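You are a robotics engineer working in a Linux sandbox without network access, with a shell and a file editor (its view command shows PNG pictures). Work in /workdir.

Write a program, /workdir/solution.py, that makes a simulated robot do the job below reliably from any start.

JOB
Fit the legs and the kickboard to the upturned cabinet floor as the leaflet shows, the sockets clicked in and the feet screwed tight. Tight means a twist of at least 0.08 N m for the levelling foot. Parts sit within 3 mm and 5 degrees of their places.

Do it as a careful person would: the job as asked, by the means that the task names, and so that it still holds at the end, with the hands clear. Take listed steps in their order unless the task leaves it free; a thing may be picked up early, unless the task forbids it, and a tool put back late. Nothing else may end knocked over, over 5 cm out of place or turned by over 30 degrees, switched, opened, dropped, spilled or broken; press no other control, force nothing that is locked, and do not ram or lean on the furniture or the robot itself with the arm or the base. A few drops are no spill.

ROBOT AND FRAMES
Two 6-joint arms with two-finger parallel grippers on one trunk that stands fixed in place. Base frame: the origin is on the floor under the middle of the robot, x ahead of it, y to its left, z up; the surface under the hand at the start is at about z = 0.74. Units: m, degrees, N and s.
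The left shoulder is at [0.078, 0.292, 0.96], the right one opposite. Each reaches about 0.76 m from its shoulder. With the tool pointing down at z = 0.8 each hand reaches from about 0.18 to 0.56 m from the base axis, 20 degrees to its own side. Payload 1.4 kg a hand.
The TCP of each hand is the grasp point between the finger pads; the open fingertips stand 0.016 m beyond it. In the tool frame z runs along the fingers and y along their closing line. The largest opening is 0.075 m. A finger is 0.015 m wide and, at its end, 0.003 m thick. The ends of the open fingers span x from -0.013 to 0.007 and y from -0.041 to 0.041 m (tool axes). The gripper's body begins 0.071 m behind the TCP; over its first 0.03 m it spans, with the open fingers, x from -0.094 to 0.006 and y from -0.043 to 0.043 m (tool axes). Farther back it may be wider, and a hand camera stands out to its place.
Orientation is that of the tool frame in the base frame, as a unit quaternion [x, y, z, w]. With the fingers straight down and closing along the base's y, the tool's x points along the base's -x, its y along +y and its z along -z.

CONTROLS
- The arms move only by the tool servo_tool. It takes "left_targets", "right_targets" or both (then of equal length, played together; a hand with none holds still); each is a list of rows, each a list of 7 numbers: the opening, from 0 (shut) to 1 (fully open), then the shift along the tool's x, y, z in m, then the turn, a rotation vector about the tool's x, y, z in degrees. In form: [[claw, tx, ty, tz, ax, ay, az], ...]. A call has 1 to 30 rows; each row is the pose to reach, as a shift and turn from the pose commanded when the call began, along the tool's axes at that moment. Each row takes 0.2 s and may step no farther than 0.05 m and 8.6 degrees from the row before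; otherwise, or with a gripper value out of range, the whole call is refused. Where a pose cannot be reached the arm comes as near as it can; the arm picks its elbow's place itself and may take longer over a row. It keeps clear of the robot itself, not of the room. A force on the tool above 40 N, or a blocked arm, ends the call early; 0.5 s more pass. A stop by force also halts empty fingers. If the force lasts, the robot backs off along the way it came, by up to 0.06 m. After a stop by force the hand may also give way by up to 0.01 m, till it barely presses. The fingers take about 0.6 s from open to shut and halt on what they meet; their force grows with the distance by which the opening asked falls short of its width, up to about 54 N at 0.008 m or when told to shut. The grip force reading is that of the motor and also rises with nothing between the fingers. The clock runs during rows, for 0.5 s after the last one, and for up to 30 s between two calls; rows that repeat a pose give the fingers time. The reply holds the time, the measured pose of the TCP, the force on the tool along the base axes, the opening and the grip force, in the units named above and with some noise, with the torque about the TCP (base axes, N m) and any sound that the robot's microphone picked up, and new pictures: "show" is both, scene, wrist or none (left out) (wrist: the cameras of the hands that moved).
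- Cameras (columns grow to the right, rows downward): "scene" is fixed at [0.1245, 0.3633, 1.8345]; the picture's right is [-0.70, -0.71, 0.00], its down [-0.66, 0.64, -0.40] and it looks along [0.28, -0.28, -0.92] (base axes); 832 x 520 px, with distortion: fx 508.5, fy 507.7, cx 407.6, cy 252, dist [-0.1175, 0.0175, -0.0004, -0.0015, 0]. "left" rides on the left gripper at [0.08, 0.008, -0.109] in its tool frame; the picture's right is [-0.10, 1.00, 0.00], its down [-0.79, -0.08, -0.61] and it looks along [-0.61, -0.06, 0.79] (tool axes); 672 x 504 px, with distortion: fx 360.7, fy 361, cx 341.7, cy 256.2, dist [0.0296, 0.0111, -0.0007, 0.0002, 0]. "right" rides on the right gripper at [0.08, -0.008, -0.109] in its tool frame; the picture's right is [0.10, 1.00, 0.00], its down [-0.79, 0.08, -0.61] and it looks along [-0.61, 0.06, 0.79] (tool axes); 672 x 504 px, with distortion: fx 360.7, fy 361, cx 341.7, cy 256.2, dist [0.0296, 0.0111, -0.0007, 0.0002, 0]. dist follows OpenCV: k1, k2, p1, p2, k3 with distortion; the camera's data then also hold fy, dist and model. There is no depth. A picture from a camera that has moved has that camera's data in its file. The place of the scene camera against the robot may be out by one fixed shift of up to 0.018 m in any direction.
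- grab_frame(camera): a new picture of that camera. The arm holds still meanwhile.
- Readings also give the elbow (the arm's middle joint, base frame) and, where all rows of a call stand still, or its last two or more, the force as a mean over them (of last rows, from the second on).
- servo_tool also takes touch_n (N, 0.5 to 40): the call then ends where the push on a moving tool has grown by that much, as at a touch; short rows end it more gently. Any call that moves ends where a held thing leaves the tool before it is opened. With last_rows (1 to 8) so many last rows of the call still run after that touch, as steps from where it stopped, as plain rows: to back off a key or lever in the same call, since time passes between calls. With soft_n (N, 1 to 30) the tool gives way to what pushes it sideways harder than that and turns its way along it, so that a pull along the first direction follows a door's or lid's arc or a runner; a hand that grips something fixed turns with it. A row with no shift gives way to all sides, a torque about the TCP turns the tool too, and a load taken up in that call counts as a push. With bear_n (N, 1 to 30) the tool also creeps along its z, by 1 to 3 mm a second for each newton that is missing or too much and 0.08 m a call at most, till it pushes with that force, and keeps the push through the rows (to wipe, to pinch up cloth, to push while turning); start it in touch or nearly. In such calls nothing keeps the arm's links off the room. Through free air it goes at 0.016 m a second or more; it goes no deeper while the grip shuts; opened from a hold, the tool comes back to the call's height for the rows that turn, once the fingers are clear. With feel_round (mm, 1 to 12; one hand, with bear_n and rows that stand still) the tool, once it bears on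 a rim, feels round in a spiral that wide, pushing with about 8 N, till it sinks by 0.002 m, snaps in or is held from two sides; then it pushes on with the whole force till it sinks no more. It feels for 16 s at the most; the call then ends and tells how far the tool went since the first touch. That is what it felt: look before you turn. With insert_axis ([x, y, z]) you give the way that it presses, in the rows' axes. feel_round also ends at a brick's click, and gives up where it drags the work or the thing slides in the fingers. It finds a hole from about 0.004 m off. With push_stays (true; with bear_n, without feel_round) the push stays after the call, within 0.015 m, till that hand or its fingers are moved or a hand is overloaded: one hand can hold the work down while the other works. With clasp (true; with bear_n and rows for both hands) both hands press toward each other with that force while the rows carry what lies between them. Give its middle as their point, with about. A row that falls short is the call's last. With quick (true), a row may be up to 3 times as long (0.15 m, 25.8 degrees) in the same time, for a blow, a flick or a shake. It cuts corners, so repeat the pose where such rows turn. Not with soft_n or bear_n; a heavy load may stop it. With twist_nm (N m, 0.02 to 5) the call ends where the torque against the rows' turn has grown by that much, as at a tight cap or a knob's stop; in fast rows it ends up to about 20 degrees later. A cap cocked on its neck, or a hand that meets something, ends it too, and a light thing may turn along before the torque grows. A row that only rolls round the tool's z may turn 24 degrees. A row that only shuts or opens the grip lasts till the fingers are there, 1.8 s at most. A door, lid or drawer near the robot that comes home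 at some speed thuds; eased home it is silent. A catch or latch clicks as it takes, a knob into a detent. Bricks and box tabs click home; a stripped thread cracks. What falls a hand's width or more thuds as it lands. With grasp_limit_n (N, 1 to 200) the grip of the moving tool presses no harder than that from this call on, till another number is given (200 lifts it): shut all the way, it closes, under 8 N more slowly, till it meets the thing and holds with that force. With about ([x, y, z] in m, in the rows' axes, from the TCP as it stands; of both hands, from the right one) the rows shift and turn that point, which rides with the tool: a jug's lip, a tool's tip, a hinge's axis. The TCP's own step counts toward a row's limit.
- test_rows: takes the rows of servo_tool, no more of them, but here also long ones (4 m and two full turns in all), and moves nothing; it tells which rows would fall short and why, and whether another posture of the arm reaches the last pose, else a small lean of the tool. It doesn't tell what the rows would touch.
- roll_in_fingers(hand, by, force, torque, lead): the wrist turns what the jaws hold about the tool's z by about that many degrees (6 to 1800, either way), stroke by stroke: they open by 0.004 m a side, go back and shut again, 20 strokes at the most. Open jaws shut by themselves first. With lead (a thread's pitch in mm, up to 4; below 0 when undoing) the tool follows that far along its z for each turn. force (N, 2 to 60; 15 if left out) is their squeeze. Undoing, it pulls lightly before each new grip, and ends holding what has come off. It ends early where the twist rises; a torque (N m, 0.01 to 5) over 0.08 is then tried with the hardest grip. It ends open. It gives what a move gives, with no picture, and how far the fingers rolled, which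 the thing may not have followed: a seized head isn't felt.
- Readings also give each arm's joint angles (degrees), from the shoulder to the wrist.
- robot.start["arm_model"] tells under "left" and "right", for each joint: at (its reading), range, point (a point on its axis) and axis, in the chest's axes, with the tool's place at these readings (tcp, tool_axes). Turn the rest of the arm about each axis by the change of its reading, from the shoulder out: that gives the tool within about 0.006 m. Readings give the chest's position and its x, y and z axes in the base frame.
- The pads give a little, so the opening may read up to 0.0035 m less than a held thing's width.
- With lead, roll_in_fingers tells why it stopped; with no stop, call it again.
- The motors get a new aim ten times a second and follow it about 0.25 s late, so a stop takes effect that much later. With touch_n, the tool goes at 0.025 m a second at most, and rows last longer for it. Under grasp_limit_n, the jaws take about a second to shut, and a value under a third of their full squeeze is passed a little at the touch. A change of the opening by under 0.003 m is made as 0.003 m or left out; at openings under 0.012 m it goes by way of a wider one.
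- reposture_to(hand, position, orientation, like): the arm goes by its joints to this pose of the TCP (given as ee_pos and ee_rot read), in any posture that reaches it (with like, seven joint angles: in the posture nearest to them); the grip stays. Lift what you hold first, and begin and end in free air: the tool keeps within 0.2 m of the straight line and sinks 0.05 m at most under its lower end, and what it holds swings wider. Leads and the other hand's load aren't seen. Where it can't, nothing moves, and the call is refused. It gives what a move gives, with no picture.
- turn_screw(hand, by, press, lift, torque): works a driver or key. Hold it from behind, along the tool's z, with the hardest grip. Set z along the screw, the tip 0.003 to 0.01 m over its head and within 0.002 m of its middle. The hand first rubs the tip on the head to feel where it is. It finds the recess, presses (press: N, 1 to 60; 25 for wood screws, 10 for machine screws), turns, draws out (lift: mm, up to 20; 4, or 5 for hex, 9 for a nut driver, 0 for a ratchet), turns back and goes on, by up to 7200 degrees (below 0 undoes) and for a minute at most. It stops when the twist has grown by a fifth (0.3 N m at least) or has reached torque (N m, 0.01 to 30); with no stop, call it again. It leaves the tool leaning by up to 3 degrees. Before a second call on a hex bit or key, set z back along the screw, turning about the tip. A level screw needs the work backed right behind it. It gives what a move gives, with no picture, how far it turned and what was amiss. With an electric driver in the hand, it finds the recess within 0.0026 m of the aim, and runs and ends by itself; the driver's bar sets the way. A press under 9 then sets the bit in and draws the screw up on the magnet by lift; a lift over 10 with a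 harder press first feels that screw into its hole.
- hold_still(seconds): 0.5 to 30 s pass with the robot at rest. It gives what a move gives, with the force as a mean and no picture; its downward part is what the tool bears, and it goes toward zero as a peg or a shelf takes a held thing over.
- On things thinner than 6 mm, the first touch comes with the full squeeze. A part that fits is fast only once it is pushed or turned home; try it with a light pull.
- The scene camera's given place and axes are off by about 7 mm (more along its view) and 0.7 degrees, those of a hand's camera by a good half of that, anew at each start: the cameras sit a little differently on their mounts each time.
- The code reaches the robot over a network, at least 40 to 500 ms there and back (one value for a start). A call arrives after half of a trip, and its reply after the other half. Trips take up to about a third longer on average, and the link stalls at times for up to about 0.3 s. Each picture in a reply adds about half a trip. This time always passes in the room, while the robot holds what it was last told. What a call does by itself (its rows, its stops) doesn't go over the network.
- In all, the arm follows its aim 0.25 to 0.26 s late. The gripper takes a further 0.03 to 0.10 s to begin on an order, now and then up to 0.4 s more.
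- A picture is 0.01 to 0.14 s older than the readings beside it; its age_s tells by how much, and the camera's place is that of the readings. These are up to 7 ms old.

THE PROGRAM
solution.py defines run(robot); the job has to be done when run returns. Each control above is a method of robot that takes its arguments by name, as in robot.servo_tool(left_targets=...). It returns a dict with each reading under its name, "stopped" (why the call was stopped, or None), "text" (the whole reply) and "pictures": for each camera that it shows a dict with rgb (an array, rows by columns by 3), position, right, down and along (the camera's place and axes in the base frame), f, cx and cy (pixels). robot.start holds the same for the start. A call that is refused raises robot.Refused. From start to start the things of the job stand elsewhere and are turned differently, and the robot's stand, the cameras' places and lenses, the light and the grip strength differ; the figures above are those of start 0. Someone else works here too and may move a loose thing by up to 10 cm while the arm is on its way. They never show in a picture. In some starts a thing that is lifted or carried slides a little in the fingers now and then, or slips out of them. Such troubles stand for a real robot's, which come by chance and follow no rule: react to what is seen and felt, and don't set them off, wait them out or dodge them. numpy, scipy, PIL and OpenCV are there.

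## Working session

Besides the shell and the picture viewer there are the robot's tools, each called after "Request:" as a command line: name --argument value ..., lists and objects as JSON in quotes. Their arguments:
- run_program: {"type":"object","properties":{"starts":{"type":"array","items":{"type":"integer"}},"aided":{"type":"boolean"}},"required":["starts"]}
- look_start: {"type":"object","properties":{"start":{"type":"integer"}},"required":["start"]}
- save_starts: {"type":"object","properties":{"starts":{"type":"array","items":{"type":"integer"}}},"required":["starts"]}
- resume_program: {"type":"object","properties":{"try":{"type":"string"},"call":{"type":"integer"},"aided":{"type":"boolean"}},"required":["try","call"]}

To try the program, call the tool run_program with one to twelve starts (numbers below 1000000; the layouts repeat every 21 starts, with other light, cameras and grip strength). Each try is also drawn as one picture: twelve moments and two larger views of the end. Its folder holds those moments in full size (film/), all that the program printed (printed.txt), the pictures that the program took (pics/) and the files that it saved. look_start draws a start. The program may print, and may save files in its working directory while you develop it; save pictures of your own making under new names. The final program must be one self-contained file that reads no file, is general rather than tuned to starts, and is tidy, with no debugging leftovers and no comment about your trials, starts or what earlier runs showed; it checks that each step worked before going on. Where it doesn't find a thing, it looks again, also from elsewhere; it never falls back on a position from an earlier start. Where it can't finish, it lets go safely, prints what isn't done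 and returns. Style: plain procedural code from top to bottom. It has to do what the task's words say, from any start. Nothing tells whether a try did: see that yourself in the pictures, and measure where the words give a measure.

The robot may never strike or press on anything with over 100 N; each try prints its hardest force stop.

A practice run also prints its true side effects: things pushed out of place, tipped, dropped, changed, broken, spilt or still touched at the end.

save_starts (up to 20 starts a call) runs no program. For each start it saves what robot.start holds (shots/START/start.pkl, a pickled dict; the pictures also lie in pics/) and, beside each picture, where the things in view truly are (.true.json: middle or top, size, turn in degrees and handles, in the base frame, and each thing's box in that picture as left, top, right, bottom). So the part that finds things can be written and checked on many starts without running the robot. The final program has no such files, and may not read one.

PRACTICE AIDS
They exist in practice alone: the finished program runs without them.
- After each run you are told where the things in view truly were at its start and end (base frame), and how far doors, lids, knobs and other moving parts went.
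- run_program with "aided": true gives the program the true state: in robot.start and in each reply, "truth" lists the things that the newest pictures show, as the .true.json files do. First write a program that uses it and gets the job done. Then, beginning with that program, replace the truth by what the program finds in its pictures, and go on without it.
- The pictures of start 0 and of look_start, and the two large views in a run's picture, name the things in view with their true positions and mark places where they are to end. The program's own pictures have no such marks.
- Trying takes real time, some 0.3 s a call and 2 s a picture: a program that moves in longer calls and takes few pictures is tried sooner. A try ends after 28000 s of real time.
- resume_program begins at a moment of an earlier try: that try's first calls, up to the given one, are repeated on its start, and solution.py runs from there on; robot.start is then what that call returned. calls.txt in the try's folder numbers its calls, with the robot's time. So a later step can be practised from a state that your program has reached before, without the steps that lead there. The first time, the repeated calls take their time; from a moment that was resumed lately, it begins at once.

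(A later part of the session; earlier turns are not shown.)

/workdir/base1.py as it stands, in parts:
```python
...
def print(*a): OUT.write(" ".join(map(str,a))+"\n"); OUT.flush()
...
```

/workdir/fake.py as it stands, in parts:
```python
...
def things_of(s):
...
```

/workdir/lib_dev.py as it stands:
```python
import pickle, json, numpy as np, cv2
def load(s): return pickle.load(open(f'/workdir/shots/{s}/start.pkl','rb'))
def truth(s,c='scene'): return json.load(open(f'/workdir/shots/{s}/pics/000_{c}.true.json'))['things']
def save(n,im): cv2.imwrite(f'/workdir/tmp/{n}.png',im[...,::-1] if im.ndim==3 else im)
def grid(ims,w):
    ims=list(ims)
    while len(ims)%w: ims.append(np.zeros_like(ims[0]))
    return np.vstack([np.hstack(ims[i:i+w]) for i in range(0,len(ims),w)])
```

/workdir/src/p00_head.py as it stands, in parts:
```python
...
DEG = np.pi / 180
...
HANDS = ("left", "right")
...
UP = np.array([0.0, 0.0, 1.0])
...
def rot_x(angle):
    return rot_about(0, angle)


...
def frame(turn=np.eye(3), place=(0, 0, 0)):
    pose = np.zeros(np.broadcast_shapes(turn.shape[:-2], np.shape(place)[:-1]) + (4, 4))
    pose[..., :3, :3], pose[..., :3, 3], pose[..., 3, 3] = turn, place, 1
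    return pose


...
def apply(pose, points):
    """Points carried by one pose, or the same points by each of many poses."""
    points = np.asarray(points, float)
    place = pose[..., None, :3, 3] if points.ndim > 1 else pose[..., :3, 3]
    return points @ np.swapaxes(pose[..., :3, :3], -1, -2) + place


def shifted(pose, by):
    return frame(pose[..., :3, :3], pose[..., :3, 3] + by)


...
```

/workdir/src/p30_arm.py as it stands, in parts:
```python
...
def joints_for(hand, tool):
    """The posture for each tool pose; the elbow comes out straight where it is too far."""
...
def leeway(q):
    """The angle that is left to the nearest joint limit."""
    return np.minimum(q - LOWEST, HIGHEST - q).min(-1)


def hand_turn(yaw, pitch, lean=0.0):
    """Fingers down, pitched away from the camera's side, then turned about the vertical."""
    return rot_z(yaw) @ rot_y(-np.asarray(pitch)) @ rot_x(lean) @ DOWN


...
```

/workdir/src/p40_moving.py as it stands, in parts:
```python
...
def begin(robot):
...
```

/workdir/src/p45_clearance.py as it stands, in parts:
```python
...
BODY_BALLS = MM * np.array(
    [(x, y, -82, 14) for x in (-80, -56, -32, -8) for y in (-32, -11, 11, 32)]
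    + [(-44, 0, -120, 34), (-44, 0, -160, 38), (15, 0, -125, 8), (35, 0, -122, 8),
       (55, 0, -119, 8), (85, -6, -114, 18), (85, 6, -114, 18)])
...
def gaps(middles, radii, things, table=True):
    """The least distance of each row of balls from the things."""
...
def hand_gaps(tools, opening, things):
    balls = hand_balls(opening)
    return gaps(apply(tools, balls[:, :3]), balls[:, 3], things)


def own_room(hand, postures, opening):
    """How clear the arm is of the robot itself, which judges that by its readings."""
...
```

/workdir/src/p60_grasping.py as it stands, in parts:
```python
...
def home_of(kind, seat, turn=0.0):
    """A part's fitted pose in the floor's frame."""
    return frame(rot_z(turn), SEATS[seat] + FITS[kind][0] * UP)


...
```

View /workdir/start0/pics/000_scene.png

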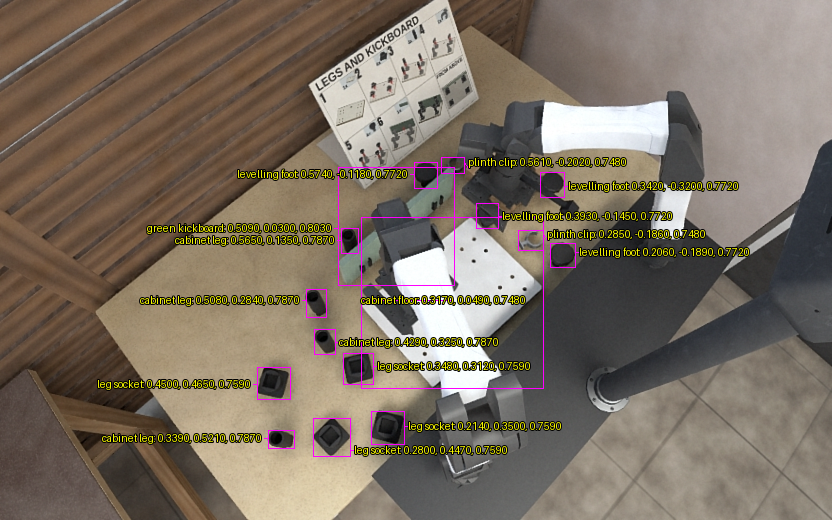

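```bash
cd /workdir; python3 - <<'E'
from lib_dev import *
import json
t=truth(0)
for x in t[:3]: print(x)
for s in range(21):
    th=truth(s); 
    f=[x for x in th if x['name']=='cabinet floor'][0]; b=[x for x in th if 'kick' in x['name']][0]
    def L(n): return ' '.join('%d,%d%s'%(x['centre'][0]*1000,x['centre'][1]*1000,('(t%d z%d)'%(x['tilt'],x['foot_top_z'][0]*1000) if x['tilt']>2 or x['foot_top_z'][0]>.742 else '')) for x in th if n in x['name'])
    print(s,'F %d,%d,%d'%(f['centre'][0]*1000,f['centre'][1]*1000,f['yaw']),'B %d,%d,%d'%(b['centre'][0]*1000,b['centre'][1]*1000,b['yaw']),'| S',L('socket'),'| L',L('cabinet leg'),'| C',L('clip'),'| F',L('foot'))
E
```

```text
{'name': 'cabinet floor', 'centre': [0.317, 0.049, 0.748], 'size': [0.34, 0.24, 0.016], 'yaw': -93.0, 'tilt': 0, 'foot_top_z': [0.74, 0.756], 'box': [361, 217, 543, 388]}
{'name': 'cabinet leg', 'centre': [0.508, 0.284, 0.787], 'size': [0.032, 0.032, 0.095], 'yaw': 170.0, 'tilt': 0, 'foot_top_z': [0.74, 0.835], 'box': [306, 289, 326, 317]}
{'name': 'cabinet leg', 'centre': [0.565, 0.135, 0.787], 'size': [0.032, 0.032, 0.095], 'yaw': 162.0, 'tilt': 0, 'foot_top_z': [0.74, 0.835], 'box': [341, 228, 358, 253]}
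0 F 317,49,-93 B 509,30,-90 | S 214,350 280,447 348,312 450,465 | L 508,284 565,135 429,325 339,521 | C 285,-186 561,-202 | F 574,-118 342,-320 206,-189 393,-145
1 F 381,108,-94 B 559,130,-90 | S 408,361 298,431 652,271 699,521 | L 285,553 555,337 402,452 580,415 | C 264,-141 635,-241 | F 616,-25 409,-296 522,-301 368,-142
2 F 419,135,-83 B 609,130,-90 | S 610,566 350,497 517,415 509,518 | L 675,282 602,454 412,594 672,421 | C 323,-297 326,-209 | F 415,-303 365,-100 557,-301 664,-262
3 F 430,80,-90 B 609,80,-90 | S 500,549 397,334 720,250 328,445 | L 688,168 681,384 358,543 401,426 | C 369,-245 284,-206 | F 484,-125 690,-94 475,-365 656,-285
4 F 434,91,91 B 609,80,-90 | S 350,330 333,551 459,321 371,417 | L 278,305 603,293 668,393 666,293 | C 422,-186 663,-277 | F 506,-339 298,-229 432,-342 687,-131
5 F 380,80,-90 B 559,80,-90 | S 374,362 282,411 368,491 496,415 | L 227,299 457,307 504,542 702,244 | C 278,-213 344,-297 | F 411,-129 603,-189(t83 z723) 451,-342 646,44
6 F 425,86,-82 B 609,130,-90 | S 366,323 375,432 523,355 544,558 | L 804,383 453,370 668,366 451,517 | C 641,-255 483,-348 | F 423,-98 378,-215 642,-91 390,-300
7 F 461,73,-88 B 659,80,-90 | S 679,423 387,318 489,329 508,488 | L 642,311 370,417 569,350 746,228 | C 453,-193 448,-324 | F 337,-123 440,-112 546,-364 352,-282
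8 F 345,77,-88 B 509,80,-90 | S 268,316 266,472 637,210 479,384 | L 484,297 347,344 664,364 348,543 | C 258,-197 574,-173 | F 430,-115(t53 z723) 341,-370 405,-270(t0 z752) 454,-362
9 F 380,180,-90 B 559,180,-90 | S 401,563 574,463 330,414 671,362 | L 262,506 654,543 468,422 583,574 | C 279,-70 278,-264 | F 246,60 496,-9 618,-180 445,-271
10 F 385,131,-94 B 559,130,-90 | S 295,404 417,545 428,394 634,539 | L 525,431 302,550 638,191 641,400 | C 317,-194 511,-299 | F 375,-312 616,-210 242,-138 404,-60
11 F 339,-6,-88 B 509,30,-90 | S 292,323 432,417 576,386 224,471 | L 590,279 432,317 333,432 585,64 | C 271,-256 230,-349 | F 211,-85 308,-395 388,-406 580,-290
12 F 377,32,-91 B 559,30,-90 | S 355,290 281,501 478,306 444,471 | L 675,424 533,434 678,89 630,321 | C 342,-190 315,-308 | F 593,-263 250,-190 635,-124 411,-397
13 F 431,104,-88 B 609,80,-90 | S 386,558 336,421 588,368 497,505 | L 666,100 740,328 467,335 617,509 | C 461,-373 556,-340 | F 640,-338 664,-207 316,-336 371,-162
14 F 364,-6,-91 B 559,30,-90 | S 294,355 605,441 429,257 391,478 | L 678,14 608,257 744,248 461,363 | C 283,-434 514,-414 | F 277,-288 365,-402 625,-227 630,-112
15 F 380,-20,-90 B 559,-20,-90 | S 414,445 398,263 310,275 631,197 | L 629,-21 592,344 256,420 491,209 | C 268,-256 352,-273 | F 627,-398 600,-310(t71 z714) 456,-234 345,-465
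16 F 372,29,-93 B 559,30,-90 | S 513,265 485,385 387,393 632,411 | L 261,441 388,280 748,339 708,163 | C 610,-401 375,-243 | F 254,-199 597,-229 267,-360 464,-422
17 F 439,-21,-96 B 609,-20,-90 | S 529,266 811,247 327,284 700,145 | L 447,359 452,219 569,350 426,440 | C 398,-341 317,-292 | F 457,-259(t5 z748) 665,-316 372,-448 476,-454
18 F 397,132,-91 B 559,130,-90 | S 650,356 298,390 493,399 389,419 | L 622,190 336,519 663,288 601,543 | C 281,-124 376,-161 | F 455,-140(t0 z752) 402,-52 240,-219 588,-95
19 F 414,28,-91 B 609,30,-90 | S 348,298 442,452 539,335 536,445 | L 332,364 689,331 441,282 599,262 | C 402,-234 334,-377 | F 297,-200 660,-356 486,-393 676,-44
20 F 432,29,84 B 609,30,-90 | S 631,290 656,437 735,60 370,365 | L 774,143 303,263 477,442 512,324 | C 376,-392 303,-244 | F 669,-189 518,-404 688,-313 415,-243
```

```bash
cd /workdir; python3 - <<'E'
from lib_dev import *
ims=[]
for s in (5,8,15,17):
    r=load(s); ims.append(r['pictures']['scene']['rgb']); print(s,np.round(r['pictures']['scene']['position'],2))
save('a',grid(ims,2))
E
ls runs/020_start0/pics | wc -l; tail -3 runs/020_start0/calls.txt | cut -c1-200; tail -2 runs/020_start0/out.txt | cut -c1-200
```

```text
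5 [ 0.3  -0.75  1.46]
8 [-0.07 -0.62  1.91]
15 [ 0.17 -0.57  1.7 ]
17 [ 0.31 -0.73  1.48]
130
185 398.0 s servo_tool
186 400.5 s servo_tool
187 402.9 s servo_tool
RuntimeError: the cabinet floor isn't where it was
cpu 23 s
```

View /workdir/tmp/a.png

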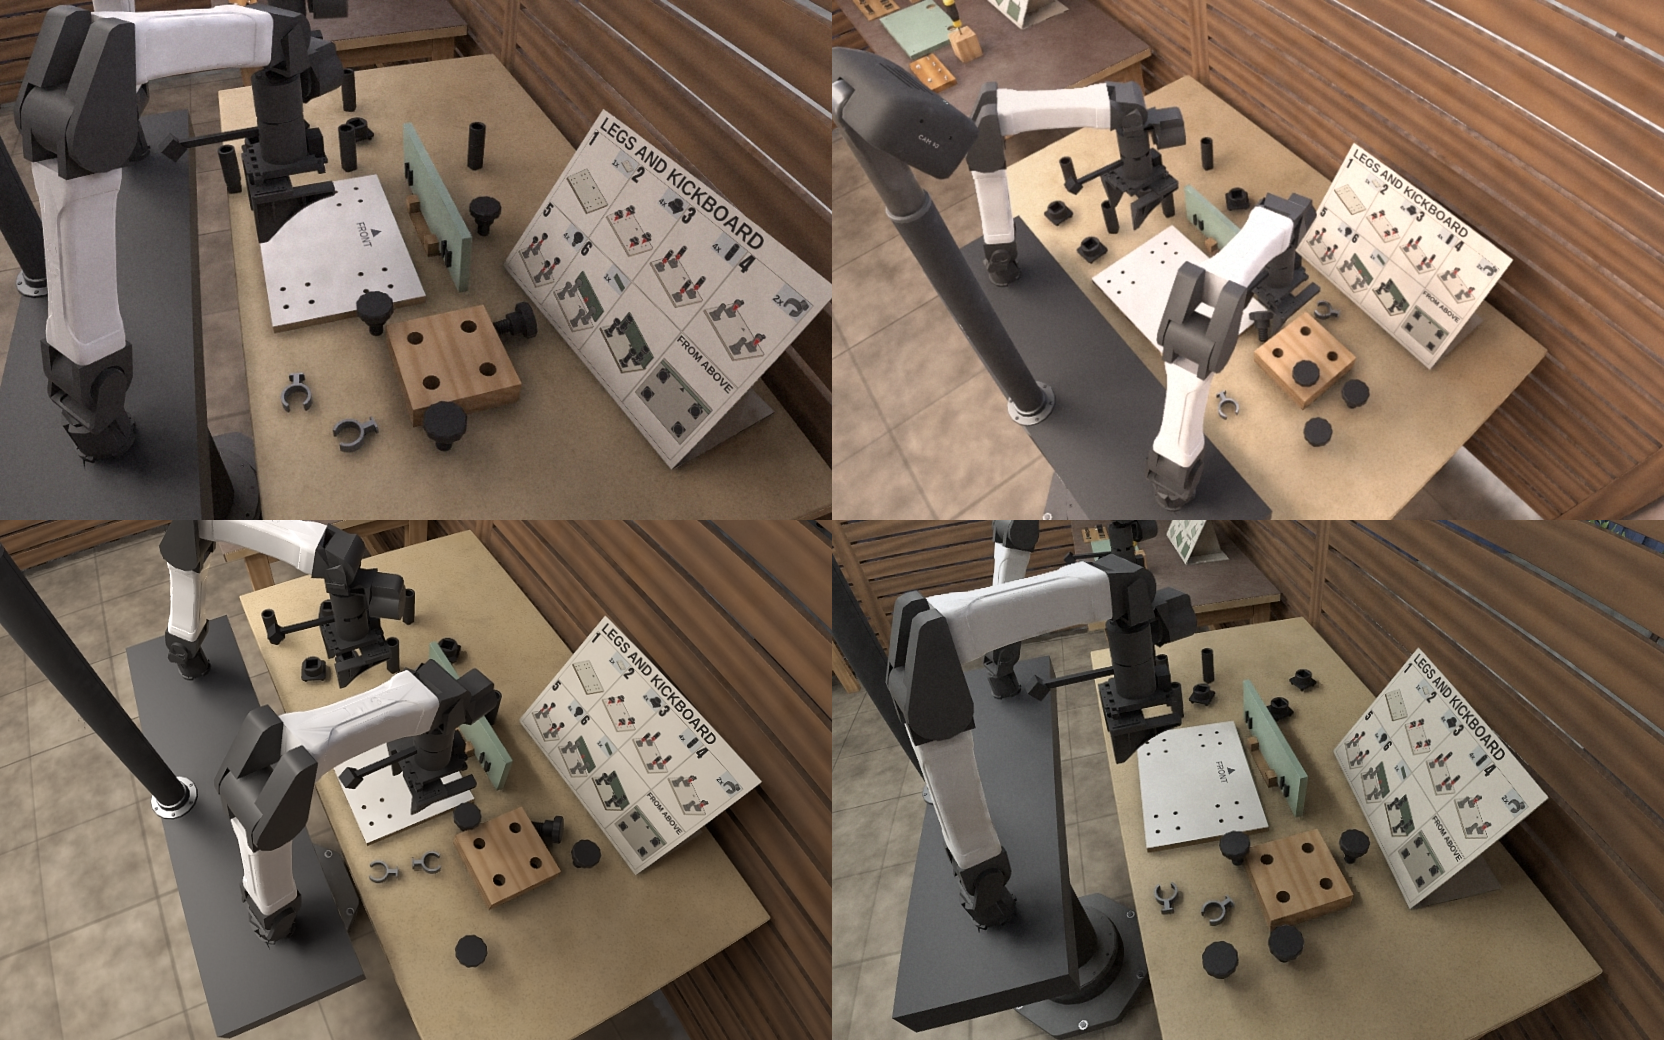

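```bash
cd /workdir
cat > tmp/b1.py <<'E'
import sys; sys.path.insert(0,'/workdir')
from dev import *
from fake import things_of
class R: pass
for s in range(21):
    r=R(); r.start=load(s); begin(r)
    th=things_of(s); fl=[t for t in th if t['kind']=='floor'][0]; b=[t for t in th if t['kind']=='board'][0]
    fit=[fl]+[{'kind':k,'pose':fl['pose']@home_of(k,i)} for k in ('socket','leg','foot') for i in range(4)]
    home=fl['pose']@frame(place=(0,.1,0))
    out=[]
    for h in HANDS:
        for lean in (0,6):
            al,yaw,tilt=(a.ravel() for a in np.meshgrid(np.arange(-.06,.061,.02),(0,180),np.arange(-66,81,6)))
            G=frame(hand_turn(yaw*DEG,tilt*DEG),np.c_[al,0*al,0*al+.095])@frame(place=(.002,0,-.008))
            def ok(P,lean):
                P=P@frame(rot_x(lean*DEG))
                T=P@G; q=joints_for(h,T); q2=joints_for(h,shifted(T,.035*UP))
                return (leeway(q)>0)&(leeway(q2)>0)&(hand_gaps(T,.04,fit)>.003)&(own_room(h,q,.04)>0),q
            a,qa=ok(b['pose'],lean); c,qc=ok(home,0)
            both=a&c
            def best(m,q): 
                if not m.any(): return '   -        '
                k=np.nonzero(m)[0]; j=k[np.argmin(np.abs(tilt[k])+500*np.abs(al[k])+2*np.maximum(40-q[k,2]/DEG,0))]; return '%3d t%3d s%3d e%2d'%(m.sum(),tilt[j],al[j]*1000,q[j,2]/DEG)
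            out.append(best(both,qa) if both.any() else '(%3d|%3d)       '%(a.sum(),c.sum()))
    print('%2d x%d'%(s,b['pose'][0,3]*1000),' | '.join(out))
E
python3 tmp/b1.py
```

```text
 0 x513  45 t -6 s-19 e53 |  61 t  6 s  0 e39 |  31 t 36 s  0 e48 |  44 t 24 s  0 e49
 1 x563  40 t-18 s 20 e42 |  94 t  0 s  0 e55 |   3 t 72 s-19 e40 |  10 t 60 s  0 e45
 2 x613   2 t 78 s 60 e41 |  22 t 48 s  0 e38 | (  1|  6)        | (  7|  6)       
 3 x613   5 t 78 s 40 e46 |  20 t 54 s  0 e41 | (  5| 19)        |   2 t 72 s-19 e33
 4 x613 (  7| 83)        | ( 74| 83)        | (  5| 61)        | ( 15| 61)       
 5 x563  31 t 42 s  0 e45 |  69 t  0 s  0 e45 |   9 t 60 s  0 e41 |  20 t 48 s  0 e41
 6 x613   2 t 78 s 60 e41 |  19 t 48 s  0 e38 | (  1| 10)        | (  7| 10)       
 7 x663 (  0| 33)        | (  0| 33)        | (  0|  8)        | (  0|  8)       
 8 x513  57 t 12 s  0 e44 |  75 t  0 s  0 e50 |  23 t 42 s  0 e43 |  33 t 30 s  0 e40
 9 x563  46 t-12 s 20 e43 | 120 t  0 s  0 e49 | (  8| 16)        |   2 t 72 s-19 e31
10 x563  40 t-18 s 20 e42 |  94 t  0 s  0 e55 |   3 t 72 s-19 e40 |  10 t 60 s  0 e45
11 x513  43 t 24 s  0 e47 |  58 t  6 s  0 e39 |  31 t 36 s  0 e48 |  44 t 24 s  0 e49
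12 x563  21 t 48 s  0 e45 |  38 t -6 s-19 e44 |  16 t 54 s  0 e43 |  26 t 42 s  0 e47
13 x613   5 t 78 s 40 e46 |  20 t 54 s  0 e41 | (  5| 13)        |   2 t 72 s-19 e33
14 x563  21 t 48 s  0 e45 |  36 t 30 s  0 e46 |  16 t 54 s  0 e43 |  26 t 42 s  0 e47
15 x563  16 t 54 s  0 e45 |  28 t 36 s  0 e40 |  21 t 48 s  0 e44 |  34 t 30 s  0 e43
16 x563  21 t 48 s  0 e45 |  38 t -6 s-19 e44 |  16 t 54 s  0 e43 |  26 t 42 s  0 e47
17 x613   2 t 78 s 40 e37 |   8 t 60 s  0 e36 |   4 t 72 s-19 e34 |  13 t 60 s  0 e43
18 x563  40 t-18 s 20 e42 |  94 t  0 s  0 e55 |   3 t 72 s-19 e40 |  10 t 60 s  0 e45
19 x613   4 t 72 s 20 e35 |  14 t 54 s  0 e37 |   1 t 78 s-39 e34 |   8 t 60 s  0 e34
20 x613 ( 11| 81)        | ( 60| 81)        | (  9| 70)        | ( 35| 70)       
```

```bash
cd /workdir; cat > tmp/b1.py <<'E'
import sys; sys.path.insert(0,'/workdir')
from dev import *
from fake import things_of
class R: pass
al,yaw,tilt=(a.ravel() for a in np.meshgrid(np.arange(-.08,.081,.01),(0,180),np.arange(-66,81,3)))
G=frame(hand_turn(yaw*DEG,tilt*DEG),np.c_[al,0*al,0*al+.102])@frame(place=(.002,0,-.008))
gap=gaps(apply(G,BODY_BALLS[:,:3]),BODY_BALLS[:,3],[{'kind':'board','pose':np.eye(4)}],False)
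k=gap>.003; G,al,yaw,tilt=G[k],al[k],yaw[k],tilt[k]
for a in np.unique(al): print('%d:%d..%d'%(a*1000,tilt[(al==a)&(yaw==0)].min(),tilt[(al==a)&(yaw==0)].max()),end=' ')
print()
for s in range(21):
    r=R(); r.start=load(s); begin(r)
    th=things_of(s); fl=[t for t in th if t['kind']=='floor'][0]; b=[t for t in th if t['kind']=='board'][0]
    fit=[fl]+[{'kind':k,'pose':fl['pose']@home_of(k,i)} for k in ('socket','leg','foot') for i in range(4)]
    home=fl['pose']@frame(place=(0,.1,0))
    out=[]
    for h in HANDS:
        def ok(P,lean,e=36):
            P=P@frame(rot_x(lean*DEG))
            T=P@G; q=joints_for(h,T); q2=joints_for(h,shifted(T,.035*UP))
            return (leeway(q)>0)&(leeway(q2)>0)&(hand_gaps(T,.04,fit)>.003)&(own_room(h,q,.04)>0)&(q2[:,2]>e*DEG)&(q[:,2]>e*DEG),q2
        for lh in (0,3):
            c,qc=ok(home,lh)
            if not c.any(): out.append('       -            '); continue
            k=np.nonzero(c)[0]; j=k[np.argmin(np.abs(tilt[k])*.3+500*np.abs(al[k])+2*np.maximum(45-qc[k,2]/DEG,0))]
            need=next((l for l in range(0,40,2) if ok(b['pose'],l)[0][j]),-1)
            out.append('t%3d s%3d e%2d lean%3d'%(tilt[j],al[j]*1000,qc[j,2]/DEG,need))
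    print('%2d x%d'%(s,b['pose'][0,3]*1000),' | '.join(out))
E
python3 tmp/b1.py
```

```text
-80:-33..72 -70:-33..72 -60:-33..72 -50:-33..72 -40:-33..45 -30:-33..39 -20:-33..39 -10:-33..39 0:-33..39 9:-33..39 19:-33..39 29:-33..39 39:-33..39 49:-33..39 59:-33..39 69:-42..39 79:-45..39 
 0 x513 t  0 s  0 e57 lean 12 | t  0 s  0 e65 lean 12 | t 15 s  0 e47 lean 10 | t 12 s  0 e49 lean 12
 1 x563 t  0 s  0 e45 lean 10 | t  0 s  0 e56 lean 10 | t 39 s  0 e44 lean 18 | t 36 s  0 e46 lean 20
 2 x613 t  0 s  0 e55 lean 12 | t  0 s  0 e64 lean 12 |        -             |        -            
 3 x613 t-12 s  0 e45 lean 12 | t -3 s  0 e47 lean 14 | t 45 s 39 e39 lean 14 | t 42 s 39 e46 lean 16
 4 x613 t  0 s  0 e93 lean 16 | t  0 s  0 e88 lean 16 | t  9 s  0 e47 lean -1 | t 12 s  0 e47 lean -1
 5 x563 t  0 s  0 e61 lean  8 | t  0 s  0 e47 lean 14 | t 39 s  0 e47 lean 12 | t 33 s  0 e45 lean 16
 6 x613 t-12 s  0 e60 lean 10 | t 15 s  0 e48 lean 14 |        -             |        -            
 7 x663 t 45 s-40 e46 lean 18 | t 36 s  0 e44 lean 20 |        -             |        -            
 8 x513 t  0 s  0 e55 lean  6 | t  0 s  0 e63 lean  6 | t 30 s  0 e46 lean  8 | t 27 s  0 e50 lean 10
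 9 x563 t  0 s  0 e64 lean  6 | t  0 s  0 e72 lean  6 |        -             | t 45 s 39 e47 lean 16
10 x563 t  0 s  0 e50 lean 10 | t  0 s  0 e60 lean 10 | t 39 s 29 e46 lean 14 | t 39 s  9 e46 lean 16
11 x513 t 12 s  0 e47 lean  6 | t  6 s  0 e45 lean  8 | t 12 s  0 e49 lean 12 | t  6 s  0 e48 lean 16
12 x563 t 18 s  0 e48 lean 12 | t 12 s  0 e49 lean 14 | t 30 s  0 e50 lean 12 | t 24 s  0 e48 lean 14
13 x613 t -6 s  0 e45 lean 14 | t  0 s  0 e50 lean 16 |        -             | t 45 s 39 e36 lean 14
14 x563 t 21 s  0 e47 lean 10 | t 15 s  0 e47 lean 12 | t 18 s  0 e48 lean 18 | t 12 s  0 e48 lean 20
15 x563 t 27 s  0 e45 lean 12 | t 21 s  0 e44 lean 14 | t 21 s  0 e48 lean 10 | t 15 s  0 e49 lean 14
16 x563 t -9 s  0 e61 lean  8 | t  9 s  0 e45 lean 14 | t 24 s  0 e44 lean 14 | t 21 s  0 e49 lean 16
17 x613        -             | t 45 s-40 e42 lean 12 | t 36 s  0 e45 lean 14 | t 30 s  0 e45 lean 16
18 x563 t  0 s  0 e61 lean  4 | t  0 s  0 e54 lean 10 | t 45 s 39 e48 lean 10 | t 39 s 39 e45 lean 14
19 x613 t-12 s  0 e43 lean 14 | t-12 s  0 e54 lean 14 | t 39 s  0 e45 lean 16 | t 33 s  0 e45 lean 18
20 x613 t  0 s  0 e83 lean -1 | t  0 s  0 e78 lean -1 | t  0 s  0 e52 lean -1 | t  0 s  0 e46 lean -1
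```

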